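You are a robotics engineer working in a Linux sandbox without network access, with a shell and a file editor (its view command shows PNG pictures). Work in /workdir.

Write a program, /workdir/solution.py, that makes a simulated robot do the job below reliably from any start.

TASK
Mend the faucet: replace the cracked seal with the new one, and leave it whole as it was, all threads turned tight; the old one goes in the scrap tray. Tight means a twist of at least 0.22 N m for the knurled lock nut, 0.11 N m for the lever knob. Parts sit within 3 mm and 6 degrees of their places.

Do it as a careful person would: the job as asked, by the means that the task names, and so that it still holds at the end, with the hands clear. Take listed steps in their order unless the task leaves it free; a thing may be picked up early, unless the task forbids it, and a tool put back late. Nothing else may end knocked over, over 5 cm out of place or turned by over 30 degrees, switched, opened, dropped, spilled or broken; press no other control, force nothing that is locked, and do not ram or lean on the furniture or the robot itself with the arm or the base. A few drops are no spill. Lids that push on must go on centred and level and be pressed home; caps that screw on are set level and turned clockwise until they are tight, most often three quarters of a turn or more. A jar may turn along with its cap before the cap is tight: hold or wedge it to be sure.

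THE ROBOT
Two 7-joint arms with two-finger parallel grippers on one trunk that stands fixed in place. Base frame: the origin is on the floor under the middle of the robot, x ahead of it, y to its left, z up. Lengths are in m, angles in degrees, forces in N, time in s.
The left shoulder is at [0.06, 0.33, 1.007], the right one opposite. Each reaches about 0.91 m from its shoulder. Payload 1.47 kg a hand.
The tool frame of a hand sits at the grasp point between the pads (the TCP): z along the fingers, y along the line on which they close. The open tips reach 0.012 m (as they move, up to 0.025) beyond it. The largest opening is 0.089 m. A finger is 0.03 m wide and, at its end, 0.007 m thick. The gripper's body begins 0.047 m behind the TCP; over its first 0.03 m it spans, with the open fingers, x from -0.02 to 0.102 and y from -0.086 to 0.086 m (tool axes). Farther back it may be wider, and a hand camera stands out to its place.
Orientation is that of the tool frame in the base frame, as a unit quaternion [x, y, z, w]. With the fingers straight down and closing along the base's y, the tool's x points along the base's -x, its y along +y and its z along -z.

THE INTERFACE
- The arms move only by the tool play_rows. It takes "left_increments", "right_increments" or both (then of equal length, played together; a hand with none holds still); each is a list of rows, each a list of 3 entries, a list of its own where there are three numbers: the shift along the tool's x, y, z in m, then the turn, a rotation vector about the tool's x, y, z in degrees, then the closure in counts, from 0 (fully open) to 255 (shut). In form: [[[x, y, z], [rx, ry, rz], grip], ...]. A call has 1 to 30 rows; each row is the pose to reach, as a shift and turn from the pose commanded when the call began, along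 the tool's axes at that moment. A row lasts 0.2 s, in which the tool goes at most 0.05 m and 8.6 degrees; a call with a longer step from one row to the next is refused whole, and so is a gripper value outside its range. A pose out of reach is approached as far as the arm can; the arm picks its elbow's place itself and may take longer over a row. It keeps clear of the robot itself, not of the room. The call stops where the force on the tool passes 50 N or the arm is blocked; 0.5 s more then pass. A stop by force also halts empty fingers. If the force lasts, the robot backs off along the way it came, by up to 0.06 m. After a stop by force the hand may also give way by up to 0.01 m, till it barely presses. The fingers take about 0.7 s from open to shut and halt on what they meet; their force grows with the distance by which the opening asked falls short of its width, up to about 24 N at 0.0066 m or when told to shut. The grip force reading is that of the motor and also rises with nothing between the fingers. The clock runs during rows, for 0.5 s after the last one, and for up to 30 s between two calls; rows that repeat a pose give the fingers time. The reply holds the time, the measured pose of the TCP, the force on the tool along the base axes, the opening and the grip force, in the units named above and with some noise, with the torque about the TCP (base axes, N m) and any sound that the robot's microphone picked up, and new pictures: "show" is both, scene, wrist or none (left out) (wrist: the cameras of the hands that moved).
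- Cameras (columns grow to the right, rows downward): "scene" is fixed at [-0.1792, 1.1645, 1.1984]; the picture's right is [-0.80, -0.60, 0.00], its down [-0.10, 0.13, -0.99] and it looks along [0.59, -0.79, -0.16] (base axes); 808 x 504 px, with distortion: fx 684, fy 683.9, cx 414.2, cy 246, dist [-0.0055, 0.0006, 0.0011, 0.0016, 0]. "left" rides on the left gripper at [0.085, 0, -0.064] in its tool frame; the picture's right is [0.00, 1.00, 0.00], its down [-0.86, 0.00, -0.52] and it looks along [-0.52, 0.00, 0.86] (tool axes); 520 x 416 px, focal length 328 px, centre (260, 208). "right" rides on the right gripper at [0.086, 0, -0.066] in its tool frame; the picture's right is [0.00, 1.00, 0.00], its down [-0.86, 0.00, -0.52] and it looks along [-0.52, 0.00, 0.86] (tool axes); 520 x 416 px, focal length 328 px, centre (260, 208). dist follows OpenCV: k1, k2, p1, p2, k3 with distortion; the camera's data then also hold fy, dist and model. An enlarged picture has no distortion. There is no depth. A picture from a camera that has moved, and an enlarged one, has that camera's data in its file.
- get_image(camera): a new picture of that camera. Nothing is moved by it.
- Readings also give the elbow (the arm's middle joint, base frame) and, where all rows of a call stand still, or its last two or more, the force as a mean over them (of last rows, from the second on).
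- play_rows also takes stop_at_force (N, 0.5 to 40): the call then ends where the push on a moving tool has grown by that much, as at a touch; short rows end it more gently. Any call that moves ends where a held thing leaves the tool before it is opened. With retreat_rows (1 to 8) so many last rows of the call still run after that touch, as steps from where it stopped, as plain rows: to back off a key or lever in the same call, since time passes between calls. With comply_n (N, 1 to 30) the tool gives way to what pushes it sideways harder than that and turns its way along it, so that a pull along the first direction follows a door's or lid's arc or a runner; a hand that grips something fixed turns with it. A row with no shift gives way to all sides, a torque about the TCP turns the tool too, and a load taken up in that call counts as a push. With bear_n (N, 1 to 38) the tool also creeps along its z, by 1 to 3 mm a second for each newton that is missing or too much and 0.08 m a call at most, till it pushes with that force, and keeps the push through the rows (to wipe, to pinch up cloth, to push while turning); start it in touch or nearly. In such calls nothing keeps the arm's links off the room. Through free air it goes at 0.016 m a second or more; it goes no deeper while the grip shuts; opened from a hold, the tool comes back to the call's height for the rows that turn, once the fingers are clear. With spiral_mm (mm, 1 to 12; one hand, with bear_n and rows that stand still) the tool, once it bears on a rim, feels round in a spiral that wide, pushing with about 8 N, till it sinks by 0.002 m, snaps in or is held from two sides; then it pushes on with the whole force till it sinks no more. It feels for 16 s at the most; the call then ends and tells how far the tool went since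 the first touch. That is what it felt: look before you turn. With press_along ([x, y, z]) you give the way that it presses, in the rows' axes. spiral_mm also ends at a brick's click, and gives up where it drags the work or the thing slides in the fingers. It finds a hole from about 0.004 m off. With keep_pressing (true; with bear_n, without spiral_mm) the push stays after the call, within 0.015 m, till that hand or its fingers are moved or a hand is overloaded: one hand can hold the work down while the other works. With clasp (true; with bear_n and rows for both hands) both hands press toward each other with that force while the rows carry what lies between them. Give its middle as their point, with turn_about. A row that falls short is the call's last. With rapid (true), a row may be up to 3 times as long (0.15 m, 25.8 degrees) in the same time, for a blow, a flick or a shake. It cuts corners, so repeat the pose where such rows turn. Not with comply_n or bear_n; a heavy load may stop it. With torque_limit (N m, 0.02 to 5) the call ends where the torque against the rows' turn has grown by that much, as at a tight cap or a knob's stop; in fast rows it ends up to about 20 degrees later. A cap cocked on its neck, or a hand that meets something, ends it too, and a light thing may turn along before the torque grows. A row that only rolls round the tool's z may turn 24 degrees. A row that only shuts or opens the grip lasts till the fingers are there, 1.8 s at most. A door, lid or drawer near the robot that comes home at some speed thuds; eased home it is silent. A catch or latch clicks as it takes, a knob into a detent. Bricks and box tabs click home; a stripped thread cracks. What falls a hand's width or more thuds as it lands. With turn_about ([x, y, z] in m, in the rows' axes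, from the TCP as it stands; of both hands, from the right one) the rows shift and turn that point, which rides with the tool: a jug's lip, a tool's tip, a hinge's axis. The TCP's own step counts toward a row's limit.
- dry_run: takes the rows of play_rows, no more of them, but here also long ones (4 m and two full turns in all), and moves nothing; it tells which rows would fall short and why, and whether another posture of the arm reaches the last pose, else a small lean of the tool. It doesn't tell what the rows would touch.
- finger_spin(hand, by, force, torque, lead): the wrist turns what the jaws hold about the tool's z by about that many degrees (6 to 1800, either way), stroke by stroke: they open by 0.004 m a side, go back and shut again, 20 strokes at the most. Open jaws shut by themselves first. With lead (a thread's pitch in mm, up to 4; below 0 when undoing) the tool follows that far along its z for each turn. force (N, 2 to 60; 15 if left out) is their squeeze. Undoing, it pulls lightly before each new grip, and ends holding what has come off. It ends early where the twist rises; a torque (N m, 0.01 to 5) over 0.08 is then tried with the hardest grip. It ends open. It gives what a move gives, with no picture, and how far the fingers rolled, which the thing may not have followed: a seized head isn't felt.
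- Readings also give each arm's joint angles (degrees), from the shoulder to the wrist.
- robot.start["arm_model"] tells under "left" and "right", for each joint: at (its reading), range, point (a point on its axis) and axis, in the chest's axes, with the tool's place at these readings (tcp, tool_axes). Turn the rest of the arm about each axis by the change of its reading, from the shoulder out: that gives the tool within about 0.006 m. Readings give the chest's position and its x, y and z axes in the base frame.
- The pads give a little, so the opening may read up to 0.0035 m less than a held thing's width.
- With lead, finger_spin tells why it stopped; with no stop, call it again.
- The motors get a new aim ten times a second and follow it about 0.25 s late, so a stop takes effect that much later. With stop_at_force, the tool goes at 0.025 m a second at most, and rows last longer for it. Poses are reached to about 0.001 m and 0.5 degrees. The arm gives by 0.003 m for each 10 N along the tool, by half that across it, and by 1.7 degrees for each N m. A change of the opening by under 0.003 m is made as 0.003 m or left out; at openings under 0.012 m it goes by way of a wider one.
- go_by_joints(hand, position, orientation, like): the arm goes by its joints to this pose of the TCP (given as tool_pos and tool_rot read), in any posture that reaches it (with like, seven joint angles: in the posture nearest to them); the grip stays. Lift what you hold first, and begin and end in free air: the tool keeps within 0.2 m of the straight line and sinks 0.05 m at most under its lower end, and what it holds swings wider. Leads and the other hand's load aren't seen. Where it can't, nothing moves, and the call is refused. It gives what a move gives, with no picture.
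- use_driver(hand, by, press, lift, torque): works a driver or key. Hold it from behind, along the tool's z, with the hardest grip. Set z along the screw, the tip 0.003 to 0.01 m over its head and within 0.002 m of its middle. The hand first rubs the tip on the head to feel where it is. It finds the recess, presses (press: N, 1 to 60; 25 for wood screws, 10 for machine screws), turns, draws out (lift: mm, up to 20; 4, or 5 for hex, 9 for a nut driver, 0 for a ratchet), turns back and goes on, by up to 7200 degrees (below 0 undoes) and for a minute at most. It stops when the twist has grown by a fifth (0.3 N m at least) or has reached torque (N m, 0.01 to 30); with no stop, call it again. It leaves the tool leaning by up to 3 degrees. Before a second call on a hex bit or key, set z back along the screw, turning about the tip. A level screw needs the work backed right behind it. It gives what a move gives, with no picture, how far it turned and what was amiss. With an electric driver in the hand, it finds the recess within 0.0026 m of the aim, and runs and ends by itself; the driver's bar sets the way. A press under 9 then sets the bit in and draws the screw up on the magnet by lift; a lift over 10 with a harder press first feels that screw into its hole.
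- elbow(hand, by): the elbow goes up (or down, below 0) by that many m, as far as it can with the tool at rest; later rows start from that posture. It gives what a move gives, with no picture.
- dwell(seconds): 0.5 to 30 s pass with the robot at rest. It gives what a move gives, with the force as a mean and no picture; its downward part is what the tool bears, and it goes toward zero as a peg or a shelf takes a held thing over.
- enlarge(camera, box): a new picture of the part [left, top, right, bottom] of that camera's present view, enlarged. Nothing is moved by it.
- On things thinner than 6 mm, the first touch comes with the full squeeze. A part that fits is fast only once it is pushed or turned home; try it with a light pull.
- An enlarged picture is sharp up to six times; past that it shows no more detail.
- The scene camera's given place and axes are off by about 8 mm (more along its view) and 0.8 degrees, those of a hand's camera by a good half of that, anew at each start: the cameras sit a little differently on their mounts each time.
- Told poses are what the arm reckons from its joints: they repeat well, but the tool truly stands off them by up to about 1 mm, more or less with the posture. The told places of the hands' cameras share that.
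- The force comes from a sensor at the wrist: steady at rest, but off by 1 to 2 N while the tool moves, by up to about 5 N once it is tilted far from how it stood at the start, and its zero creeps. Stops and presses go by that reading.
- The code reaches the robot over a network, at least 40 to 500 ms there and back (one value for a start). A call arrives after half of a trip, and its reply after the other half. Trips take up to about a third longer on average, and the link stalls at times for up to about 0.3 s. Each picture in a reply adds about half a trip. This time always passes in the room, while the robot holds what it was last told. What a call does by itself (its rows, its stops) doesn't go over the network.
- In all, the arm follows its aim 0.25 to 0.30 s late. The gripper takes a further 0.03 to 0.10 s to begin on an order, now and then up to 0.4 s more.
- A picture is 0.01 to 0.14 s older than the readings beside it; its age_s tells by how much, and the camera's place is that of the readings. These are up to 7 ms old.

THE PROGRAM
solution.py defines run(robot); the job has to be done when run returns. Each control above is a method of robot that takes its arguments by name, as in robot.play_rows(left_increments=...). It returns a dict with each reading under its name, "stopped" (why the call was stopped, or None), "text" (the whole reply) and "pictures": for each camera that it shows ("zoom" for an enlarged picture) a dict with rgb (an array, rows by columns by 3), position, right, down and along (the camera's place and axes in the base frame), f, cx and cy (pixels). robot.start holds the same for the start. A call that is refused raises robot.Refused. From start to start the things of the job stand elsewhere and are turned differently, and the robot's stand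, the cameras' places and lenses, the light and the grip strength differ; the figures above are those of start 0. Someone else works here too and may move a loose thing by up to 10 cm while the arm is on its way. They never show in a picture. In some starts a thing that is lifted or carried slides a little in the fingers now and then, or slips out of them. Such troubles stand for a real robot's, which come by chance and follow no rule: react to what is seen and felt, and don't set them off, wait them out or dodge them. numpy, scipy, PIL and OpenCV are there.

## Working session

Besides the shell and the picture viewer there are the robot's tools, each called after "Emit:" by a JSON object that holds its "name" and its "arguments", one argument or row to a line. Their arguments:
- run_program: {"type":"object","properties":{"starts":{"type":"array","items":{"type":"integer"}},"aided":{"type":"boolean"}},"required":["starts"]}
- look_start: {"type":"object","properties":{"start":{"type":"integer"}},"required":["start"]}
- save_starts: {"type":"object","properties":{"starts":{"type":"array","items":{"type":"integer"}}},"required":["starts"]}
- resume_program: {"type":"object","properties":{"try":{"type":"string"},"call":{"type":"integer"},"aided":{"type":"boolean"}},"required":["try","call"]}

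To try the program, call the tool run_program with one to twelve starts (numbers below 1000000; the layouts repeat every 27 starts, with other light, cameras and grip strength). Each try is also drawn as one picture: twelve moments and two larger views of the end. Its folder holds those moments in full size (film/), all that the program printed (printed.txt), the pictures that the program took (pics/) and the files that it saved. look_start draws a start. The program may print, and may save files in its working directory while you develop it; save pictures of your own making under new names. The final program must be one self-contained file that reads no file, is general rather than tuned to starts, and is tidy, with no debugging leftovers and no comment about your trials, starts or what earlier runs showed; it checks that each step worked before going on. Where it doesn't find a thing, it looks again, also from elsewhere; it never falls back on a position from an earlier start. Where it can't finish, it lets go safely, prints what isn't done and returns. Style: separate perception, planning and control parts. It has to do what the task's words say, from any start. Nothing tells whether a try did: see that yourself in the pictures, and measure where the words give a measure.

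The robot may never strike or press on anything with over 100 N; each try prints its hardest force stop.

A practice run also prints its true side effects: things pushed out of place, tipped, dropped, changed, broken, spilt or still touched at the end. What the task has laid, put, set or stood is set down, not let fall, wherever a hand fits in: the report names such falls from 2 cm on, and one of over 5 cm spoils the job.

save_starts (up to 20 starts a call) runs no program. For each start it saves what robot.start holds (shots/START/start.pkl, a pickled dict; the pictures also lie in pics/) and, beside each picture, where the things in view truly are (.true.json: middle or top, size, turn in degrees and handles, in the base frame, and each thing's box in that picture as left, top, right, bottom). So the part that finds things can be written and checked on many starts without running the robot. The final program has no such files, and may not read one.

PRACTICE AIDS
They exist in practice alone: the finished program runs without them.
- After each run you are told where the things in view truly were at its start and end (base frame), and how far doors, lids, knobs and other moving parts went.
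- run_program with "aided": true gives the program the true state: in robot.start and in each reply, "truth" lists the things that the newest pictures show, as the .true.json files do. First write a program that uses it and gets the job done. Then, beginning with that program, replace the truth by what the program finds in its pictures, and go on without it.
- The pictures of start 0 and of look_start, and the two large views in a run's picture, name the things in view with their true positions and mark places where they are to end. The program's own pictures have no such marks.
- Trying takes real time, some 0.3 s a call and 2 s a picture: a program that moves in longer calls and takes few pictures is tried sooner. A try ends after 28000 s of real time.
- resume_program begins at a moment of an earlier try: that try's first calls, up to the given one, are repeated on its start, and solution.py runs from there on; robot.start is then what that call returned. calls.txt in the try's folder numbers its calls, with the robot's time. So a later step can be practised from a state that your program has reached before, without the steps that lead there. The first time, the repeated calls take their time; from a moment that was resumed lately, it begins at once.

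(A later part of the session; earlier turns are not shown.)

```bash
cd /workdir; sed -n 1,420p solution.py
```

```text
"""Mend the faucet: strip it, swap the cracked seal for the new one, build it up again.

Parts of this file: geometry, shapes of the things, perception, planning, control, skills, the job.
Lengths are in m, angles in degrees, forces in N.
"""
from contextlib import suppress
from dataclasses import dataclass, field, replace

import cv2
import numpy as np
from scipy import ndimage
from scipy.optimize import least_squares
from scipy.spatial.transform import Rotation


class Failure(Exception):
    """A step cannot be completed."""


class Slipped(Failure):
    """The held part has left the fingers."""


class OutOfReach(Failure):
    """This arm cannot get to the place."""


# =============================================================================
# Geometry
# =============================================================================

UP = np.array([0.0, 0.0, 1.0])
FULL_OPENING = 0.0888
PAD_HALF_WIDTH = 0.015


def unit(vectors):
    vectors = np.asarray(vectors, float)
    return vectors / np.maximum(np.linalg.norm(vectors, axis=-1, keepdims=True), 1e-12)


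def wrap(angle, period=360.0):
    return (angle + period / 2) % period - period / 2


def heading(angle):
    """Level unit vector(s) with the given azimuth."""
    angle = np.radians(angle)
    return np.stack([np.cos(angle), np.sin(angle), np.zeros_like(angle)], -1)


def azimuth(vector):
    return float(np.degrees(np.arctan2(vector[1], vector[0])))


def span(a, b):
    """Level distance between two points."""
    return float(np.hypot(a[0] - b[0], a[1] - b[1]))


def at_height(point, z):
    return np.array([point[0], point[1], z], float)


def turn(axis, angle):
    return Rotation.from_euler(axis, angle, degrees=True).as_matrix()


def tool_axes(yaw, tilt=0.0, roll=0.0):
    """Tool orientation: the camera side faces `yaw`, the fingers swing toward it by `tilt`."""
    return turn("z", yaw) @ turn("x", roll) @ np.diag([1.0, -1.0, -1.0]) @ turn("y", tilt)


def tool_angles(axes):
    """Yaw, tilt and roll of a tool orientation."""
    yaw = azimuth(axes[:, 1]) + 90
    roll = -np.degrees(np.arcsin(np.clip(axes[2, 1], -1, 1)))
    rest = tool_axes(yaw, 0, roll).T @ axes
    return np.array([wrap(yaw), np.degrees(np.arctan2(rest[0, 2], rest[0, 0])), roll])


def tip_reach(opening):
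    """How far the fingertips reach beyond the TCP at this opening."""
    return np.sqrt(0.055 ** 2 - (opening / 2 - 0.0089) ** 2) - 0.03004


class Pose:
    """A place and an orientation; `a * b` is b given in the frame a."""

    def __init__(self, origin=(0, 0, 0), axes=None):
        self.origin = np.array(origin, float)
        self.axes = np.eye(3) if axes is None else np.array(axes, float)

    def __mul__(self, other):
        return Pose(self.origin + self.axes @ other.origin, self.axes @ other.axes)

    def inverse(self):
        return Pose(-self.axes.T @ self.origin, self.axes.T)

    def to_world(self, points):
        return np.asarray(points, float) @ self.axes.T + self.origin

    def to_local(self, points):
        return (np.asarray(points, float) - self.origin) @ self.axes

    def shifted(self, shift):
        return Pose(self.origin + shift, self.axes)

    def nudged(self, twist):
        """Shifted by twist[:3] and turned about its own origin by the rotation vector twist[3:]."""
        rotation = Rotation.from_rotvec(twist[3:], degrees=True).as_matrix()
        return Pose(self.origin + twist[:3], rotation @ self.axes)

    @property
    def yaw(self):
        return azimuth(self.axes[:, 0])

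    @property
    def lean(self):
        return float(np.degrees(np.arccos(np.clip(self.axes[2, 2], -1, 1))))


def upright(origin, yaw=0.0):
    return Pose(origin, turn("z", yaw))


def tool_pose(origin, yaw, tilt=0.0):
    return Pose(origin, tool_axes(yaw, tilt))


# =============================================================================
# Shapes of the things
# =============================================================================

class Shape:
    """A body of revolution about z, given in mm by its section, with the edges that a picture shows of it.

    `section` runs anticlockwise in (radius, height); `rims` are circles and `lines` straight edges;
    `tube` is (one end, other end, radius) of a round rod that is fixed to it; `stretch` makes it oval.
    """

    CELL = 0.0002

    def __init__(self, section=(), rims=(), lines=(), tube=None, stretch=(1, 1, 1)):
        self.stretch = np.array(stretch, float)
        self.section = np.array(section, float).reshape(-1, 2) / 1000
        self.rims = np.array(rims, float).reshape(-1, 2) / 1000
        self.lines = np.array(lines, float).reshape(-1, 2, 3) / 1000
        self.tube = tube and [np.array(value, float) / 1000 for value in tube]
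        self.radius, self.height = np.vstack([self.section, self.rims, [[0, 0]]]).max(0)
        self.solid = np.zeros((int(self.height / self.CELL) + 3, int(self.radius / self.CELL) + 3), np.uint8)
        if len(self.section):
            cv2.fillPoly(self.solid, [np.round(self.section / self.CELL).astype(np.int32)], 1)
            self.solid = cv2.erode(self.solid, np.ones((3, 3), np.uint8))
            self.solid[0] = 0

    def contains(self, points):
        points = points / self.stretch
        rows = np.clip(points[..., 2] / self.CELL + 0.5, 0, self.solid.shape[0] - 1).astype(int)
        columns = np.clip(np.hypot(points[..., 0], points[..., 1]) / self.CELL + 0.5, 0, self.solid.shape[1] - 1)
        return self.solid[rows, columns.astype(int)] > 0

    def edges(self, eye, spacing=0.002):
        """Points on the rims, lines and silhouette as seen from `eye`, and the edge's direction at each."""
        points, directions, lines = [], [], list(self.lines)
        for radius, height in self.rims:
            angles = np.linspace(0, 360, max(24, int(2 * np.pi * radius / spacing)), endpoint=False)
            points.append(radius * heading(angles) + UP * height)
            directions.append(heading(angles + 90))
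        for low, high in zip(self.section, self.section[1:]):
            if high[1] - low[1] > 0.001:
                slope = (high[0] - low[0]) / (high[1] - low[1])
                cosine = (low[0] + slope * (eye[2] - low[1])) / max(np.hypot(eye[0], eye[1]), 1e-6)
                if abs(cosine) < 0.95:
                    for side in (-1, 1):
                        outward = heading(azimuth(eye) + side * np.degrees(np.arccos(cosine)))
                        lines.append([low[0] * outward + UP * low[1], high[0] * outward + UP * high[1]])
        if self.tube:
            begin, end, radius = self.tube
            along = unit(end - begin)
            to_eye = (eye - begin) - along * ((eye - begin) @ along)
            cosine, facing = radius / np.linalg.norm(to_eye), unit(to_eye)
            for side in (-1, 1):
                offset = radius * (cosine * facing + side * np.sqrt(1 - cosine ** 2) * np.cross(along, facing))
                lines.append([begin + offset, end + offset])
        for begin, end in lines:
            count = max(1, int(np.linalg.norm(end - begin) / spacing))
            points.append(begin + (end - begin) * (np.arange(count)[:, None] + 0.5) / count)
            directions.append(np.tile(unit(end - begin), (count, 1)))
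        return np.vstack(points) * self.stretch, unit(np.vstack(directions) * self.stretch)


class Turned:
    """A shape in another attitude. Its frame lies on the table, under the middle of its round body."""

    def __init__(self, shape, axes):
        levels = shape.edges(np.ones(3))[0] @ axes[2]
        self.shape, self.radius, self.height = shape, shape.radius, np.ptp(levels)
        self.frame = Pose(at_height(-axes[:, 2] * shape.height / 2, -levels.min()), axes)

    def contains(self, points):
        return self.shape.contains(self.frame.to_local(points))

    def edges(self, eye):
        points, directions = self.shape.edges(self.frame.to_local(eye))
        return self.frame.to_world(points), directions @ self.frame.axes.T


def ring_section(inner, outer, height):
    return [(inner, 0), (outer, 0), (outer, height), (inner, height)]


def seal_shape(width=0.0515):
    """A seal, squeezed to that width along y."""
    rims = [(25.5, 1.4), (25.5, 7.6), (19.4, 7.6), (19.4, 1.4)]
    section = [(20.8, 0), (24.1, 0), *rims[:2], (24.1, 9), (20.8, 9), *rims[2:]]
    return Shape(section, rims, stretch=(1, min(1, width / 0.0515), 1))


def square_lines(half_x, half_y, height):
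    corners = [(half_x, half_y), (-half_x, half_y), (-half_x, -half_y), (half_x, -half_y)]
    return [((*corners[i - 1], height), (*corners[i], height)) for i in range(4)]


def tube_point(distance):
    """The middle of the spout's tube at this distance from its hub's axis, in the spout's frame."""
    return np.array([distance, 0, 0.0235 + 0.404 * distance])


def tube_between(near, far):
    return 1000 * tube_point(near / 1000), 1000 * tube_point(far / 1000), 9.9


def spout_shape(lower_rims=1):
    """The spout with the top seal on its hub. The bore's lower rim, which tells its lean, can count more than once."""
    rims = [(25.7, 57.6), (19.6, 57.6), (19.6, 50.5)] + [(19.6, 0)] * lower_rims
    return Shape(ring_section(19.5, 25.5, 57.6), rims, tube=tube_between(28, 160))


DOT = Shape(rims=[(5.85, 0)])
TUBE = Shape(tube=tube_between(45, 160))
HANDLE_EDGES = [((24, side * 7.8, 12), (80, side * 7.8, 20)) for side in (-1, 1)] + [((81.5, -7, 20), (81.5, 7, 20))]
HANDLE = Shape(lines=HANDLE_EDGES)
POST = Shape([(0, 68), (18.75, 68), (18.75, 142), (17.4, 145), (16.2, 145), (16.2, 156), (15.2, 158), (12.6, 158),
              (12.6, 171), (5.5, 172), (5.5, 192), (3, 192), (3, 201), (0, 202)],
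             rims=[(12.6, 171), (15.2, 158), (16.2, 156), (18.75, 142), (2.8, 200.5)])
PEG = Shape([(0, 12), (19.1, 12), (19.1, 65.5), (16, 69), (0, 69)], rims=[(16, 69), (19.2, 65.5)],
            lines=square_lines(35, 35, 12))
FAUCET = Shape(lines=square_lines(75, 55, 55) + [np.add(edge, (0, 0, 172)) for edge in HANDLE_EDGES]
               + [np.add(edge, (-150, 95, 0)) for edge in square_lines(35, 35, 12)])
LOAD = Shape(ring_section(0, 34, 34))  # encloses any of the small parts
TRAY = Shape(lines=square_lines(55, 55, 28) + square_lines(51, 51, 28))

DOT_LEVEL = 0.2136
POST_TOP = 0.2025
SHOULDER = 0.145
SLAB_TOP = 0.055
TRAY_FLOOR, TRAY_RIM = 0.003, 0.028
PEG_FOOT, PEG_TOP = 0.012, 0.069
PEG_FROM_FAUCET = np.array([-0.150, 0.095, 0.0])
ANY = (-9, 9)


@dataclass(frozen=True, eq=False)
class Part:
    """A part of the faucet. Its frame lies in the middle of its underside.

    `seat`: the height of that point over the table when the part is in place; `width`: what the jaws read on it;
    `swatch`: (radius, height) of a circle on it that shows its colour; `colour`: the ranges of its warmth,
    greenness and brightness there, relative to the table; `grab`: how far over its underside the fingertips end;
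    `catch`: how far over its seat it meets the step of the post that guides it;
    `pitch` and `twist`: of its thread, and the twist that counts as tight; `handle`: which way along x it has one;
    `sides`: the hand's yaws from which it can be gripped, the plain one first (none: it is round);
    `hook`: how far over the peg the middle of a fallen part is swept to turn it over.
    """
    name: str
    shape: Shape
    seat: float
    width: float
    swatch: tuple
    colour: tuple
    grab: float = 0.0015
    catch: float = 0.0
    pitch: float = 0.0
    twist: float = 0.0
    rubber: bool = False
    handle: int = 0
    sides: tuple = ()
    hook: float = 0.0


CHROME = ((-1.2, 0), ANY, ANY)
KNOB = Part("lever knob",
            Shape([(0, 0), (12.2, 0), (12.2, 9), (13.3, 12), (13.3, 17), (8.75, 21.1), (0, 21.1)],
                  rims=[(5.85, 21.4), (8.75, 21.1), (13.3, 17)]),
            seat=0.1925, width=0.027, swatch=(0.003, 0.021), colour=(ANY, (-9, -0.2), ANY),
            grab=0.004, pitch=0.001, twist=0.11)
LEVER_HUB = Shape([(0, 0), (19.7, 0), (19.9, 17), (16.9, 20.6), (0, 20.6)],
                  rims=[(16.9, 20.6), (19.9, 17), (19.7, 0)])
LEVER = Part("faucet lever",
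             Shape(LEVER_HUB.section * 1000, LEVER_HUB.rims * 1000, HANDLE_EDGES + square_lines(5.3, 5.3, 20.5)),
             seat=0.172, width=0.039, swatch=(0.012, 0.0205), colour=CHROME, grab=0.003, catch=0.018,
             handle=1, sides=(0, 180, 30, -30, 150, -150))
DOME = Part("dome cover",
            Shape([(12.95, 0), (24.9, 0), (24.9, 5), (24, 8.8), (22, 11.5), (18, 13.6), (12.95, 14)],
                  rims=[(12.95, 14), (24.9, 0)]),
            seat=0.158, width=0.048, swatch=(0.018, 0.0135), colour=CHROME, catch=0.012)
NUT = Part("knurled lock nut", Shape(ring_section(17, 25.4, 13.2), rims=[(17, 13.2), (25.35, 13.2), (25.6, 0)]),
           seat=0.145, width=0.050, swatch=(0.021, 0.013), colour=((0.15, 9), (-0.1, 9), ANY), pitch=0.0015, twist=0.22)
GLIDE = Part("glide ring", Shape(ring_section(19.3, 26.5, 9), rims=[(19.3, 9), (26.8, 9), (26.5, 0)]),
             seat=0.136, width=0.053, swatch=(0.023, 0.009), colour=((-0.9, -0.1), ANY, (-0.5, 9)), catch=0.007)
SEAL = dict(shape=seal_shape(), width=0.051, swatch=(0.0225, 0.009), grab=0.001, rubber=True)
TOP_SEAL = Part("blue top seal", seat=0.127, colour=((-9, -0.7), ANY, ANY), **SEAL)
OLD_SEAL = Part("cracked seal", seat=0.068, colour=((-0.25, 0.25), (-0.2, 0.1), ANY), **SEAL)
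NEW_SEAL = Part("new seal", seat=0.068, colour=((-0.9, 0.2), ANY, (-9, -0.6)), **SEAL)
SPOUT = Part("swivel spout", spout_shape(), seat=0.077, width=0.020, swatch=(0.0227, 0.059), colour=TOP_SEAL.colour,
             sides=(180,))
FREE_SPOUT = spout_shape(lower_rims=2)


def fallen(part, axes, underside=Shape(), **changes):
    """The part as it lies in another attitude, with the further edges of its underside."""
    rims, lines = np.vstack([part.shape.rims, underside.rims]), np.vstack([part.shape.lines, underside.lines])
    shape = Turned(Shape(part.shape.section * 1000, rims * 1000, lines * 1000), axes)
    return replace(part, name="fallen " + part.name, shape=shape, swatch=(part.swatch[0], shape.height - 0.002),
                   colour=CHROME if part is KNOB else part.colour, **changes)


OVER = turn("y", 180)
KNOB_UNDERSIDE = Shape(rims=[(12.2, 0), (12.2, 9), (13.3, 11.3)])
KNOB_FLANK = Shape(rims=KNOB_UNDERSIDE.rims * 1000,
                   lines=[[radius * heading(angle) + UP * height for radius, height in band]
                          for angle in range(0, 360, 12)
                          for band in (((12.2, 1), (12.2, 8)), ((13.3, 12), (13.3, 16.5)), ((13, 17.3), (9, 20.9)))])
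FALLEN = {KNOB: [fallen(KNOB, OVER, KNOB_UNDERSIDE),
                 fallen(KNOB, turn("y", 83), KNOB_FLANK, grab=0.006, sides=(0, 180))],
          DOME: [fallen(DOME, OVER, Shape(rims=[(14.2, 0), (12.9, 1.6)]), hook=0.0075)],
          NUT: [fallen(NUT, OVER, Shape(rims=[(18.2, 0), (17, 1.4)]), hook=0.0075)],
          LEVER: [fallen(LEVER, OVER, Shape(lines=square_lines(5.3, 5.3, 0)), handle=-1, hook=0.035)]}

SOFT_GRIP = 0.038  # the opening that carries a seal without folding it


# =============================================================================
# Perception
# =============================================================================

def camera_pose(picture):
    axes = np.array([picture["right"], picture["down"], picture["along"]], float).T
    return Pose(picture["position"], Rotation.from_matrix(axes).as_matrix())


class View:
    """One picture with its camera's pose, the pose and opening of the hand, and the table's tint in that camera."""

    def __init__(self, picture, pose, tool=None, opening=FULL_OPENING, wood=None):
        self.pose, self.tool, self.opening, self.wood = pose, tool, opening, wood
        self.focal = np.array([picture["f"], picture.get("fy", picture["f"])], float)
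        self.centre = np.array([picture["cx"], picture["cy"]], float) - 0.5
        rgb = np.asarray(picture["rgb"])
        if picture.get("dist") is not None:
            matrix = np.array([[self.focal[0], 0, self.centre[0]], [0, self.focal[1], self.centre[1]], [0, 0, 1]])
            rgb = cv2.undistort(rgb, matrix, np.array(picture["dist"], float))
        self.rgb = rgb.astype(np.float32)
        self.size = np.array(rgb.shape[1::-1])
        self.tensors = {}

    def project(self, points):
        local = self.pose.to_local(points)
        return self.centre + self.focal * local[..., :2] / np.maximum(local[..., 2:], 1e-3)

    def ray(self, pixel):
        return unit(self.pose.axes @ np.r_[(np.asarray(pixel) - self.centre) / self.focal, 1])

    def on_level(self, pixel, z):
        ray = self.ray(pixel)
        return self.pose.origin + ray * (z - self.pose.origin[2]) / ray[2]

    def scale(self, point):
        """Pixels per m at the point."""
        return self.focal[0] / max(self.pose.to_local(point)[2], 0.02)

    def shows(self, points, border=2):
        pixels = self.project(points)
        return np.all((pixels >= border) & (pixels < self.size - 1 - border), axis=-1)


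class HandCamera:
    """A hand's camera: where it is told to sit on the tool, and where it has been found to sit."""

    def __init__(self, picture, tool):
        self.told_mount = tool.inverse() * camera_pose(picture)
        self.mount = self.told_mount
        self.error = 0.008  # how far off it may see a near thing
        self.lens = View(picture, Pose())
        self.wood = None

    def view(self, picture, opening):
        tool = camera_pose(picture) * self.told_mount.inverse()
        return View(picture, tool * self.mount, tool, opening, self.wood)

    def box_around(self, tool, point, radius):
        """The part of the picture that shows a ball around the point, or None if that is most of it."""
        local = (tool * self.mount).to_local(point)
        size = self.lens.size
        half = max(self.lens.scale(local) * radius / unit(local)[2], size[1] / 12) * size / size[1]
        if half[1] > 0.45 * size[1]:
            return None
        middle = np.clip(self.lens.project(local), half, size - half)
        return [int(v) for v in np.round(np.r_[middle - half, middle + half])]

    def tool_for(self, point, distance, yaw, tilt):
        """The tool pose from which the camera looks right at the point."""
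        axes = tool_axes(yaw, tilt)
        return Pose(point - axes @ self.mount.to_world([0, 0, distance]), axes)


def speckle_map(view):
    """High where the picture is finely speckled in all directions, as the stone slab is."""
    grey = cv2.GaussianBlur(view.rgb.mean(2), (0, 0), 0.7)
```

```bash
cd /workdir/dev; cat summ.sh; bash summ.sh 071 2>&1 | cut -c1-200 | head -70
```

```text
cd /workdir/runs
for d in $1_*; do echo "== $d $(wc -l < $d/calls.txt) $(grep -E '\] yaws' $d/trace.txt | cut -d' ' -f6) $(head -1 $d/printed.txt | cut -c1-90)"; grep -E "^.{0,14}(dropped|swept|spout yaw|enter spout|forms)|SOUND" $d/trace.txt | sed 's/  */ /g' | awk '/spout yaw/{printf "yaw %s; ", $5; next} /enter spout/{printf "e%.0f ", $5*1000; next} /forms/{printf "f:%s ", $5; next} /SOUND/{printf "THUD "; next} {printf "\n  %s\n", substr($0,1,90)}' ; echo; done
== 071_start1000 755 109.8 The faucet is mended.

  [165 318s] dropped dome cover <[0.6697 0.159 0.9313] yaw -15.7 lean 0.1>
e-13 e-12 yaw 110.1; yaw 110.7; yaw 109.4; 
== 071_start101 692 154.9 The faucet is mended.
e-12 e-12 yaw 155.5; yaw 154.6; 
== 071_start1061 813 109.7 The faucet is mended.
e-6 e-5 e-3 e-4 e-4 e-12 e-4 e-4 e-3 e-4 e-2 e-5 e-2 e-12 yaw 109.8; yaw 110.5; yaw 109.6; 
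== 071_start1063 755 109.5 The faucet is mended.
e-12 e-13 f:ring f:ring yaw 109.4; yaw 110.2; yaw 109.3; 
== 071_start1070 741 110 The faucet is mended.
THUD 
  [279 623s] dropped glide ring <[0.6808 0.5395 0.9839] yaw 18.6 lean 0.3>
f:ring f:ring e-5 e-12 e-3 e-11 yaw 108.9; yaw 111.1; yaw 108.9; 
== 071_start1089 683 110.3 The faucet is mended.
e-12 e-2 e-13 yaw 110.6; yaw 111.5; yaw 109.5; 
== 071_start1096 704 155 The faucet is mended.
e-12 e-11 yaw 156; yaw 154.6; 
== 071_start1100 740 154.8 The faucet is mended.
e-12 e-1 e-2 e-1 e-2 e-1 e-12 yaw 154.7; yaw 155.8; yaw 154.1; 
== 071_start1101 700 109.8 The faucet is mended.
e-13 e-12 yaw 109.4; yaw 110.8; yaw 109.7; 
== 071_start1115 725 110 The faucet is mended.
THUD 
  [276 527s] dropped knurled lock nut <[0.518 0.3918 0.8149] yaw 22.7 lean 0.3>
f:lock f:lock e-12 e-12 yaw 111; yaw 110.3; 
== 071_start1135 757 109.4 The faucet is mended.
e-12 e-11 yaw 109.6; yaw 109.5; yaw 109.1; yaw 108.5; f:lever f:lever 
== 071_start245 687 154.9 The faucet is mended.
e-12 e-12 yaw 156.8; yaw 155.7; yaw 155.4; 
```

Emit:
{"name": "run_program", "arguments": {
  "starts": [2000,2001,2002,2003,2004,2005,2006,2007,2008,2009,2010,2011]
}}

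```text
start 2000: the program ran to its end; ended at 1589 s after 748 calls; force stops 0; side effects: none; picture: runs/072_start2000/film.png
truly, at the start (base frame, m): new seal middle [0.627, 0.015, 0.744], turned -108.0 degrees; swivel spout middle [0.568, 0.198, 0.868], turned -25.0 degrees; blue top seal middle [0.643, 0.163, 0.871], turned -45.0 degrees; glide ring middle [0.643, 0.163, 0.88], turned -45.0 degrees; dome cover middle [0.644, 0.162, 0.905], turned -45.0 degrees; faucet lever middle [0.666, 0.14, 0.923], turned -45.0 degrees; knurled lock nut middle [0.644, 0.162, 0.891], turned -45.0 degrees; lever knob middle [0.644, 0.162, 0.943], turned -45.0 degrees; cracked seal middle [0.644, 0.162, 0.812], turned -45.0 degrees; scrap tray top [0.827, -0.057, 0.743], turned -45.0 degrees
truly, at the end (base frame, m): new seal middle [0.643, 0.162, 0.812], turned -78.0 degrees; swivel spout middle [0.568, 0.197, 0.868], turned -25.0 degrees; blue top seal middle [0.644, 0.162, 0.871], turned -45.0 degrees; glide ring middle [0.644, 0.162, 0.88], turned -45.0 degrees; dome cover middle [0.644, 0.162, 0.905], turned -46.0 degrees; faucet lever middle [0.666, 0.14, 0.923], turned -45.0 degrees; knurled lock nut middle [0.644, 0.162, 0.891], turned 75.0 degrees; lever knob middle [0.644, 0.162, 0.943], turned -103.0 degrees; cracked seal middle [0.816, -0.056, 0.748], turned -98.0 degrees; scrap tray top [0.826, -0.061, 0.743], turned -45.0 degrees; faucet leaflet middle [0.91, 0.271, 0.873], turned -54.0 degrees; scrap tray middle [0.826, -0.061, 0.754], turned -45.0 degrees
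The faucet is mended.

start 2001: the program ran to its end; ended at 1636 s after 757 calls; force stops 0; side effects: none; picture: runs/072_start2001/film.png
truly, at the start (base frame, m): new seal middle [0.676, -0.149, 0.744], turned 161.0 degrees; swivel spout middle [0.568, 0.127, 0.868], turned -25.0 degrees; blue top seal middle [0.643, 0.092, 0.871], turned -45.0 degrees; glide ring middle [0.643, 0.092, 0.88], turned -45.0 degrees; dome cover middle [0.643, 0.092, 0.905], turned -45.0 degrees; faucet lever middle [0.666, 0.07, 0.923], turned -45.0 degrees; knurled lock nut middle [0.643, 0.092, 0.891], turned -45.0 degrees; lever knob middle [0.643, 0.092, 0.943], turned -45.0 degrees; cracked seal middle [0.643, 0.092, 0.812], turned -45.0 degrees; scrap tray top [0.766, -0.036, 0.743], turned 162.0 degrees
truly, at the end (base frame, m): new seal middle [0.643, 0.092, 0.812], turned -170.0 degrees; swivel spout middle [0.568, 0.126, 0.868], turned -24.0 degrees; blue top seal middle [0.644, 0.092, 0.871], turned -46.0 degrees; glide ring middle [0.644, 0.091, 0.88], turned -47.0 degrees; dome cover middle [0.644, 0.091, 0.905], turned -46.0 degrees; faucet lever middle [0.666, 0.069, 0.923], turned -45.0 degrees; knurled lock nut middle [0.643, 0.092, 0.891], turned 68.0 degrees; lever knob middle [0.643, 0.092, 0.943], turned -104.0 degrees; cracked seal middle [0.766, -0.036, 0.748], turned -50.0 degrees; scrap tray top [0.766, -0.036, 0.743], turned 162.0 degrees; scrap tray middle [0.766, -0.036, 0.754], turned 162.0 degrees; faucet leaflet middle [0.971, 0.141, 0.873], turned -48.0 degrees
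The faucet is mended.

start 2002: the program ran to its end; ended at 1533 s after 830 calls; force stops 0; side effects: none; picture: runs/072_start2002/film.png
truly, at the start (base frame, m): new seal middle [0.733, -0.009, 0.744], turned 0.0 degrees; swivel spout middle [0.641, 0.288, 0.868], turned -70.0 degrees; blue top seal middle [0.67, 0.21, 0.871], turned -90.0 degrees; glide ring middle [0.67, 0.21, 0.88], turned -90.0 degrees; dome cover middle [0.67, 0.21, 0.905], turned -90.0 degrees; faucet lever middle [0.67, 0.179, 0.923], turned -90.0 degrees; knurled lock nut middle [0.67, 0.21, 0.891], turned -90.0 degrees; lever knob middle [0.67, 0.21, 0.943], turned -90.0 degrees; cracked seal middle [0.67, 0.21, 0.812], turned -90.0 degrees; scrap tray top [0.557, 0.014, 0.743], turned -149.0 degrees
truly, at the end (base frame, m): new seal middle [0.669, 0.21, 0.812], turned 17.0 degrees; swivel spout middle [0.642, 0.288, 0.868], turned -71.0 degrees; blue top seal middle [0.67, 0.21, 0.871], turned -92.0 degrees; glide ring middle [0.67, 0.209, 0.88], turned -77.0 degrees; dome cover middle [0.648, 0.322, 0.747], turned 22.0 degrees; faucet lever middle [0.708, 0.464, 0.751], turned 11.0 degrees; knurled lock nut middle [0.67, 0.21, 0.891], turned 18.0 degrees; lever knob middle [0.518, 0.186, 0.75], turned 174.0 degrees; cracked seal middle [0.551, 0.012, 0.748], turned -113.0 degrees; scrap tray top [0.558, 0.013, 0.743], turned -149.0 degrees; faucet leaflet middle [0.925, 0.05, 0.873], turned -104.0 degrees; cabinet floor panel middle [0.605, -0.522, 0.749], turned -90.0 degrees
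Stopped: the dome cover cannot be got at. Not done: put back the dome cover; put back the faucet lever; put back the lever knob; take the hand clear.

start 2003: the program ran to its end; ended at 1530 s after 691 calls; force stops 0; side effects: none; picture: runs/072_start2003/film.png
truly, at the start (base frame, m): new seal middle [0.489, 0.139, 0.744], turned -39.0 degrees; swivel spout middle [0.641, 0.188, 0.868], turned -70.0 degrees; blue top seal middle [0.67, 0.11, 0.871], turned -90.0 degrees; glide ring middle [0.67, 0.11, 0.88], turned -90.0 degrees; dome cover middle [0.67, 0.11, 0.905], turned -90.0 degrees; faucet lever middle [0.67, 0.079, 0.923], turned -90.0 degrees; knurled lock nut middle [0.67, 0.11, 0.891], turned -90.0 degrees; lever knob middle [0.67, 0.11, 0.943], turned -90.0 degrees; cracked seal middle [0.67, 0.11, 0.812], turned -90.0 degrees; scrap tray top [0.645, -0.175, 0.743], turned -90.0 degrees
truly, at the end (base frame, m): new seal middle [0.67, 0.111, 0.812], turned 15.0 degrees; swivel spout middle [0.641, 0.188, 0.868], turned -70.0 degrees; blue top seal middle [0.67, 0.11, 0.871], turned -90.0 degrees; glide ring middle [0.67, 0.109, 0.88], turned -90.0 degrees; dome cover middle [0.67, 0.11, 0.905], turned -90.0 degrees; faucet lever middle [0.67, 0.078, 0.923], turned -89.0 degrees; knurled lock nut middle [0.67, 0.11, 0.891], turned -160.0 degrees; lever knob middle [0.67, 0.11, 0.943], turned -150.0 degrees; cracked seal middle [0.642, -0.175, 0.748], turned 160.0 degrees; scrap tray top [0.645, -0.175, 0.743], turned -90.0 degrees; leg socket middle [0.51, -0.397, 0.762], turned 0.0 degrees; cabinet floor panel middle [0.605, -0.622, 0.749], turned -90.0 degrees; scrap tray middle [0.645, -0.175, 0.754],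 turned -90.0 degrees
The faucet is mended.

start 2004: the program ran to its end; ended at 1501 s after 691 calls; force stops 0; side effects: none; picture: runs/072_start2004/film.png
truly, at the start (base frame, m): new seal middle [0.603, 0.048, 0.744], turned -57.0 degrees; swivel spout middle [0.641, 0.238, 0.868], turned -70.0 degrees; blue top seal middle [0.67, 0.16, 0.871], turned -90.0 degrees; glide ring middle [0.67, 0.16, 0.88], turned -90.0 degrees; dome cover middle [0.67, 0.16, 0.905], turned -90.0 degrees; faucet lever middle [0.67, 0.129, 0.923], turned -90.0 degrees; knurled lock nut middle [0.67, 0.16, 0.891], turned -90.0 degrees; lever knob middle [0.67, 0.16, 0.943], turned -90.0 degrees; cracked seal middle [0.67, 0.16, 0.812], turned -90.0 degrees; scrap tray top [0.612, -0.07, 0.743], turned -13.0 degrees
truly, at the end (base frame, m): new seal middle [0.67, 0.161, 0.812], turned 100.0 degrees; swivel spout middle [0.641, 0.238, 0.868], turned -70.0 degrees; blue top seal middle [0.67, 0.16, 0.871], turned -92.0 degrees; glide ring middle [0.67, 0.16, 0.88], turned -87.0 degrees; dome cover middle [0.67, 0.16, 0.905], turned -90.0 degrees; faucet lever middle [0.67, 0.128, 0.923], turned -89.0 degrees; knurled lock nut middle [0.67, 0.16, 0.891], turned 23.0 degrees; lever knob middle [0.67, 0.16, 0.943], turned -147.0 degrees; cracked seal middle [0.611, -0.071, 0.748], turned -125.0 degrees; scrap tray top [0.612, -0.071, 0.743], turned -13.0 degrees; scrap tray middle [0.612, -0.071, 0.754], turned -13.0 degrees; faucet leaflet middle [0.922, -0.03, 0.873], turned -93.0 degrees; cabinet floor panel middle [0.605, -0.572, 0.749], turned -90.0 degrees; leg socket middle [0.51, -0.347, 0.762], turned 0.0 degrees
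The faucet is mended.

start 2005: the program ran to its end; ended at 1658 s after 724 calls; force stops 0; side effects: none; picture: runs/072_start2005/film.png
truly, at the start (base frame, m): new seal middle [0.607, 0.193, 0.744], turned -171.0 degrees; swivel spout middle [0.641, 0.138, 0.868], turned -70.0 degrees; blue top seal middle [0.67, 0.06, 0.871], turned -90.0 degrees; glide ring middle [0.67, 0.06, 0.88], turned -90.0 degrees; dome cover middle [0.67, 0.06, 0.905], turned -90.0 degrees; faucet lever middle [0.67, 0.029, 0.923], turned -90.0 degrees; knurled lock nut middle [0.67, 0.06, 0.891], turned -90.0 degrees; lever knob middle [0.67, 0.06, 0.943], turned -90.0 degrees; cracked seal middle [0.67, 0.06, 0.812], turned -90.0 degrees; scrap tray top [0.645, -0.225, 0.743], turned -90.0 degrees
truly, at the end (base frame, m): new seal middle [0.67, 0.061, 0.812], turned -107.0 degrees; swivel spout middle [0.641, 0.138, 0.868], turned -70.0 degrees; blue top seal middle [0.67, 0.06, 0.871], turned -91.0 degrees; glide ring middle [0.67, 0.059, 0.88], turned -93.0 degrees; dome cover middle [0.67, 0.06, 0.905], turned -90.0 degrees; faucet lever middle [0.67, 0.028, 0.923], turned -89.0 degrees; knurled lock nut middle [0.67, 0.06, 0.891], turned 36.0 degrees; lever knob middle [0.67, 0.06, 0.943], turned -149.0 degrees; cracked seal middle [0.642, -0.223, 0.748], turned -151.0 degrees; scrap tray top [0.645, -0.225, 0.743], turned -90.0 degrees; leg socket middle [0.51, -0.447, 0.762], turned 0.0 degrees; cabinet floor panel middle [0.605, -0.672, 0.749], turned -90.0 degrees; leg socket middle [0.51, -0.365, 0.762], turned 0.0 degrees; leg socket middle [0.612, -0.447, 0.762], turned 0.0 degrees; scrap tray middle [0.645, -0.225, 0.754], turned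 -90.0 degrees
The faucet is mended.

start 2006: the program ran to its end; ended at 1703 s after 715 calls; force stops 0; side effects: none; picture: runs/072_start2006/film.png
truly, at the start (base frame, m): new seal middle [0.71, -0.048, 0.744], turned -90.0 degrees; swivel spout middle [0.641, 0.238, 0.868], turned -70.0 degrees; blue top seal middle [0.67, 0.16, 0.871], turned -90.0 degrees; glide ring middle [0.67, 0.16, 0.88], turned -90.0 degrees; dome cover middle [0.67, 0.16, 0.905], turned -90.0 degrees; faucet lever middle [0.67, 0.129, 0.923], turned -90.0 degrees; knurled lock nut middle [0.67, 0.16, 0.891], turned -90.0 degrees; lever knob middle [0.67, 0.16, 0.943], turned -90.0 degrees; cracked seal middle [0.67, 0.16, 0.812], turned -90.0 degrees; scrap tray top [0.594, -0.009, 0.743], turned 15.0 degrees; leg socket middle [0.51, -0.265, 0.762], turned 0.0 degrees
truly, at the end (base frame, m): new seal middle [0.669, 0.16, 0.812], turned 36.0 degrees; swivel spout middle [0.642, 0.239, 0.868], turned -71.0 degrees; blue top seal middle [0.67, 0.16, 0.871], turned -92.0 degrees; glide ring middle [0.67, 0.159, 0.88], turned -91.0 degrees; dome cover middle [0.67, 0.16, 0.905], turned -90.0 degrees; faucet lever middle [0.671, 0.129, 0.923], turned -89.0 degrees; knurled lock nut middle [0.67, 0.16, 0.891], turned 26.0 degrees; lever knob middle [0.67, 0.16, 0.943], turned 29.0 degrees; cracked seal middle [0.593, -0.008, 0.748], turned -113.0 degrees; scrap tray top [0.594, -0.009, 0.743], turned 15.0 degrees; scrap tray middle [0.594, -0.009, 0.754], turned 15.0 degrees; cabinet floor panel middle [0.605, -0.572, 0.749], turned -90.0 degrees; leg socket middle [0.51, -0.347, 0.762], turned 0.0 degrees
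The faucet is mended.

start 2007: the program ran to its end; ended at 1613 s after 741 calls; force stops 0; side effects: none; picture: runs/072_start2007/film.png
truly, at the start (base frame, m): new seal middle [0.569, 0.147, 0.744], turned 104.0 degrees; swivel spout middle [0.641, 0.338, 0.868], turned -70.0 degrees; blue top seal middle [0.67, 0.26, 0.871], turned -90.0 degrees; glide ring middle [0.67, 0.26, 0.88], turned -90.0 degrees; dome cover middle [0.67, 0.26, 0.905], turned -90.0 degrees; faucet lever middle [0.67, 0.229, 0.923], turned -90.0 degrees; knurled lock nut middle [0.67, 0.26, 0.891], turned -90.0 degrees; lever knob middle [0.67, 0.26, 0.943], turned -90.0 degrees; cracked seal middle [0.67, 0.26, 0.812], turned -90.0 degrees; scrap tray top [0.645, -0.025, 0.743], turned -90.0 degrees
truly, at the end (base frame, m): new seal middle [0.669, 0.261, 0.812], turned 124.0 degrees; swivel spout middle [0.642, 0.338, 0.868], turned -70.0 degrees; blue top seal middle [0.67, 0.259, 0.871], turned -90.0 degrees; glide ring middle [0.67, 0.259, 0.88], turned -86.0 degrees; dome cover middle [0.671, 0.26, 0.905], turned -90.0 degrees; faucet lever middle [0.67, 0.229, 0.923], turned -91.0 degrees; knurled lock nut middle [0.67, 0.26, 0.891], turned 7.0 degrees; lever knob middle [0.67, 0.26, 0.943], turned -90.0 degrees; cracked seal middle [0.644, -0.025, 0.748], turned -121.0 degrees; scrap tray top [0.645, -0.025, 0.743], turned -90.0 degrees; faucet leaflet middle [0.913, 0.093, 0.873], turned -80.0 degrees; scrap tray middle [0.645, -0.025, 0.754], turned -90.0 degrees; cabinet leg middle [0.655, -0.692, 0.787], turned -90.0 degrees; cabinet floor panel middle [0.605, -0.472, 0.749], turned -90.0 degrees
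The faucet is mended.

start 2008: the program ran to its end; ended at 1553 s after 769 calls; force stops 0; side effects: none; picture: runs/072_start2008/film.png
truly, at the start (base frame, m): new seal middle [0.485, 0.031, 0.744], turned 54.0 degrees; swivel spout middle [0.641, 0.188, 0.868], turned -70.0 degrees; blue top seal middle [0.67, 0.11, 0.871], turned -90.0 degrees; glide ring middle [0.67, 0.11, 0.88], turned -90.0 degrees; dome cover middle [0.67, 0.11, 0.905], turned -90.0 degrees; faucet lever middle [0.67, 0.079, 0.923], turned -90.0 degrees; knurled lock nut middle [0.67, 0.11, 0.891], turned -90.0 degrees; lever knob middle [0.67, 0.11, 0.943], turned -90.0 degrees; cracked seal middle [0.67, 0.11, 0.812], turned -90.0 degrees; scrap tray top [0.691, -0.057, 0.743], turned -16.0 degrees
truly, at the end (base frame, m): swivel spout middle [0.642, 0.188, 0.868], turned -71.0 degrees; glide ring middle [0.67, 0.109, 0.88], turned -89.0 degrees; dome cover middle [0.67, 0.11, 0.905], turned -169.0 degrees; faucet lever middle [0.671, 0.079, 0.923], turned -90.0 degrees; knurled lock nut middle [0.67, 0.11, 0.891], turned 16.0 degrees; lever knob middle [0.67, 0.11, 0.943], turned 26.0 degrees; cracked seal middle [0.69, -0.058, 0.748], turned -125.0 degrees; scrap tray top [0.691, -0.057, 0.743], turned -16.0 degrees; scrap tray middle [0.691, -0.057, 0.754], turned -16.0 degrees; leg socket middle [0.51, -0.397, 0.762], turned 0.0 degrees; cabinet floor panel middle [0.605, -0.622, 0.749], turned -90.0 degrees; leg socket middle [0.612, -0.397, 0.762], turned 0.0 degrees
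The faucet is mended.

start 2009: the program ran to its end; ended at 1446 s after 701 calls; force stops 0; side effects: none; picture: runs/072_start2009/film.png
truly, at the start (base frame, m): new seal middle [0.654, 0.322, 0.744], turned -169.0 degrees; swivel spout middle [0.641, 0.288, 0.868], turned -70.0 degrees; blue top seal middle [0.67, 0.21, 0.871], turned -90.0 degrees; glide ring middle [0.67, 0.21, 0.88], turned -90.0 degrees; dome cover middle [0.67, 0.21, 0.905], turned -90.0 degrees; faucet lever middle [0.67, 0.179, 0.923], turned -90.0 degrees; knurled lock nut middle [0.67, 0.21, 0.891], turned -90.0 degrees; lever knob middle [0.67, 0.21, 0.943], turned -90.0 degrees; cracked seal middle [0.67, 0.21, 0.812], turned -90.0 degrees; scrap tray top [0.581, 0.002, 0.743], turned -148.0 degrees
truly, at the end (base frame, m): new seal middle [0.67, 0.21, 0.812], turned 145.0 degrees; swivel spout middle [0.641, 0.288, 0.868], turned -70.0 degrees; blue top seal middle [0.67, 0.209, 0.871], turned -91.0 degrees; glide ring middle [0.67, 0.209, 0.88], turned -91.0 degrees; dome cover middle [0.671, 0.21, 0.905], turned -104.0 degrees; faucet lever middle [0.671, 0.179, 0.923], turned -89.0 degrees; knurled lock nut middle [0.67, 0.21, 0.891], turned -41.0 degrees; lever knob middle [0.67, 0.21, 0.943], turned -148.0 degrees; cracked seal middle [0.58, 0.002, 0.748], turned -115.0 degrees; scrap tray top [0.581, 0.002, 0.743], turned -148.0 degrees; scrap tray middle [0.581, 0.002, 0.754], turned -148.0 degrees; cabinet floor panel middle [0.605, -0.522, 0.749], turned -90.0 degrees; cabinet leg middle [0.655, -0.742, 0.787], turned -90.0 degrees; faucet leaflet middle [0.933, -0.022, 0.873], turned -74.0 degrees
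The faucet is mended.

start 2010: the program ran to its end; ended at 900 s after 453 calls; force stops 0; side effects: none; picture: runs/072_start2010/film.png
truly, at the start (base frame, m): new seal middle [0.728, -0.046, 0.744], turned 178.0 degrees; swivel spout middle [0.641, 0.188, 0.868], turned -70.0 degrees; blue top seal middle [0.67, 0.11, 0.871], turned -90.0 degrees; glide ring middle [0.67, 0.11, 0.88], turned -90.0 degrees; dome cover middle [0.67, 0.11, 0.905], turned -90.0 degrees; faucet lever middle [0.67, 0.079, 0.923], turned -90.0 degrees; knurled lock nut middle [0.67, 0.11, 0.891], turned -90.0 degrees; lever knob middle [0.67, 0.11, 0.943], turned -90.0 degrees; cracked seal middle [0.67, 0.11, 0.812], turned -90.0 degrees; scrap tray top [0.573, -0.082, 0.743], turned 80.0 degrees
truly, at the end (base frame, m): new seal middle [0.783, -0.04, 0.744], turned -178.0 degrees; swivel spout middle [0.751, 0.343, 0.801], turned -81.0 degrees; blue top seal middle [0.764, 0.26, 0.807], turned -101.0 degrees; glide ring middle [0.469, 0.023, 0.744], turned -90.0 degrees; dome cover middle [0.503, 0.199, 0.747], turned -101.0 degrees; faucet lever middle [0.71, 0.36, 0.751], turned 2.0 degrees; knurled lock nut middle [0.534, 0.358, 0.746], turned 27.0 degrees; lever knob middle [0.518, 0.102, 0.75], turned 173.0 degrees; cracked seal middle [0.576, -0.08, 0.748], turned 150.0 degrees; scrap tray top [0.573, -0.082, 0.743], turned 80.0 degrees; faucet leaflet middle [0.966, -0.245, 0.873], turned -83.0 degrees; scrap tray middle [0.573, -0.082, 0.754], turned 80.0 degrees; toe kick clip middle [0.722, -0.319, 0.75], turned -102.0 degrees; leg socket middle [0.612, -0.315, 0.762], turned 0.0 degrees; leg socket middle [0.51, -0.397, 0.762],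 turned 0.0 degrees; cabinet floor panel middle [0.605, -0.622, 0.749], turned -90.0 degrees
Stopped: there is no free way for the hand. Not done: fit the new seal; put back the spout and its top seal; put back the glide ring; put back the knurled lock nut; put back the dome cover; put back the faucet lever; put back the lever knob; take the hand clear.

start 2011: the program ran to its end; ended at 1452 s after 696 calls; force stops 0; side effects: none; picture: runs/072_start2011/film.png
truly, at the start (base frame, m): new seal middle [0.579, 0.13, 0.744], turned 75.0 degrees; swivel spout middle [0.568, 0.269, 0.868], turned -25.0 degrees; blue top seal middle [0.643, 0.233, 0.871], turned -45.0 degrees; glide ring middle [0.643, 0.233, 0.88], turned -45.0 degrees; dome cover middle [0.643, 0.233, 0.905], turned -45.0 degrees; faucet lever middle [0.666, 0.211, 0.923], turned -45.0 degrees; knurled lock nut middle [0.643, 0.233, 0.891], turned -45.0 degrees; lever knob middle [0.643, 0.233, 0.943], turned -45.0 degrees; cracked seal middle [0.643, 0.233, 0.812], turned -45.0 degrees; scrap tray top [0.827, 0.014, 0.743], turned -45.0 degrees
truly, at the end (base frame, m): new seal middle [0.643, 0.234, 0.812], turned 112.0 degrees; swivel spout middle [0.569, 0.27, 0.868], turned -26.0 degrees; blue top seal middle [0.644, 0.233, 0.871], turned -48.0 degrees; glide ring middle [0.644, 0.233, 0.88], turned -45.0 degrees; dome cover middle [0.643, 0.234, 0.905], turned -47.0 degrees; faucet lever middle [0.666, 0.212, 0.923], turned -44.0 degrees; knurled lock nut middle [0.643, 0.233, 0.891], turned 80.0 degrees; lever knob middle [0.643, 0.233, 0.943], turned -101.0 degrees; cracked seal middle [0.818, 0.013, 0.748], turned -86.0 degrees; scrap tray top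 [0.828, 0.014, 0.743], turned -45.0 degrees; scrap tray middle [0.828, 0.014, 0.754], turned -45.0 degrees
The faucet is mended.
```

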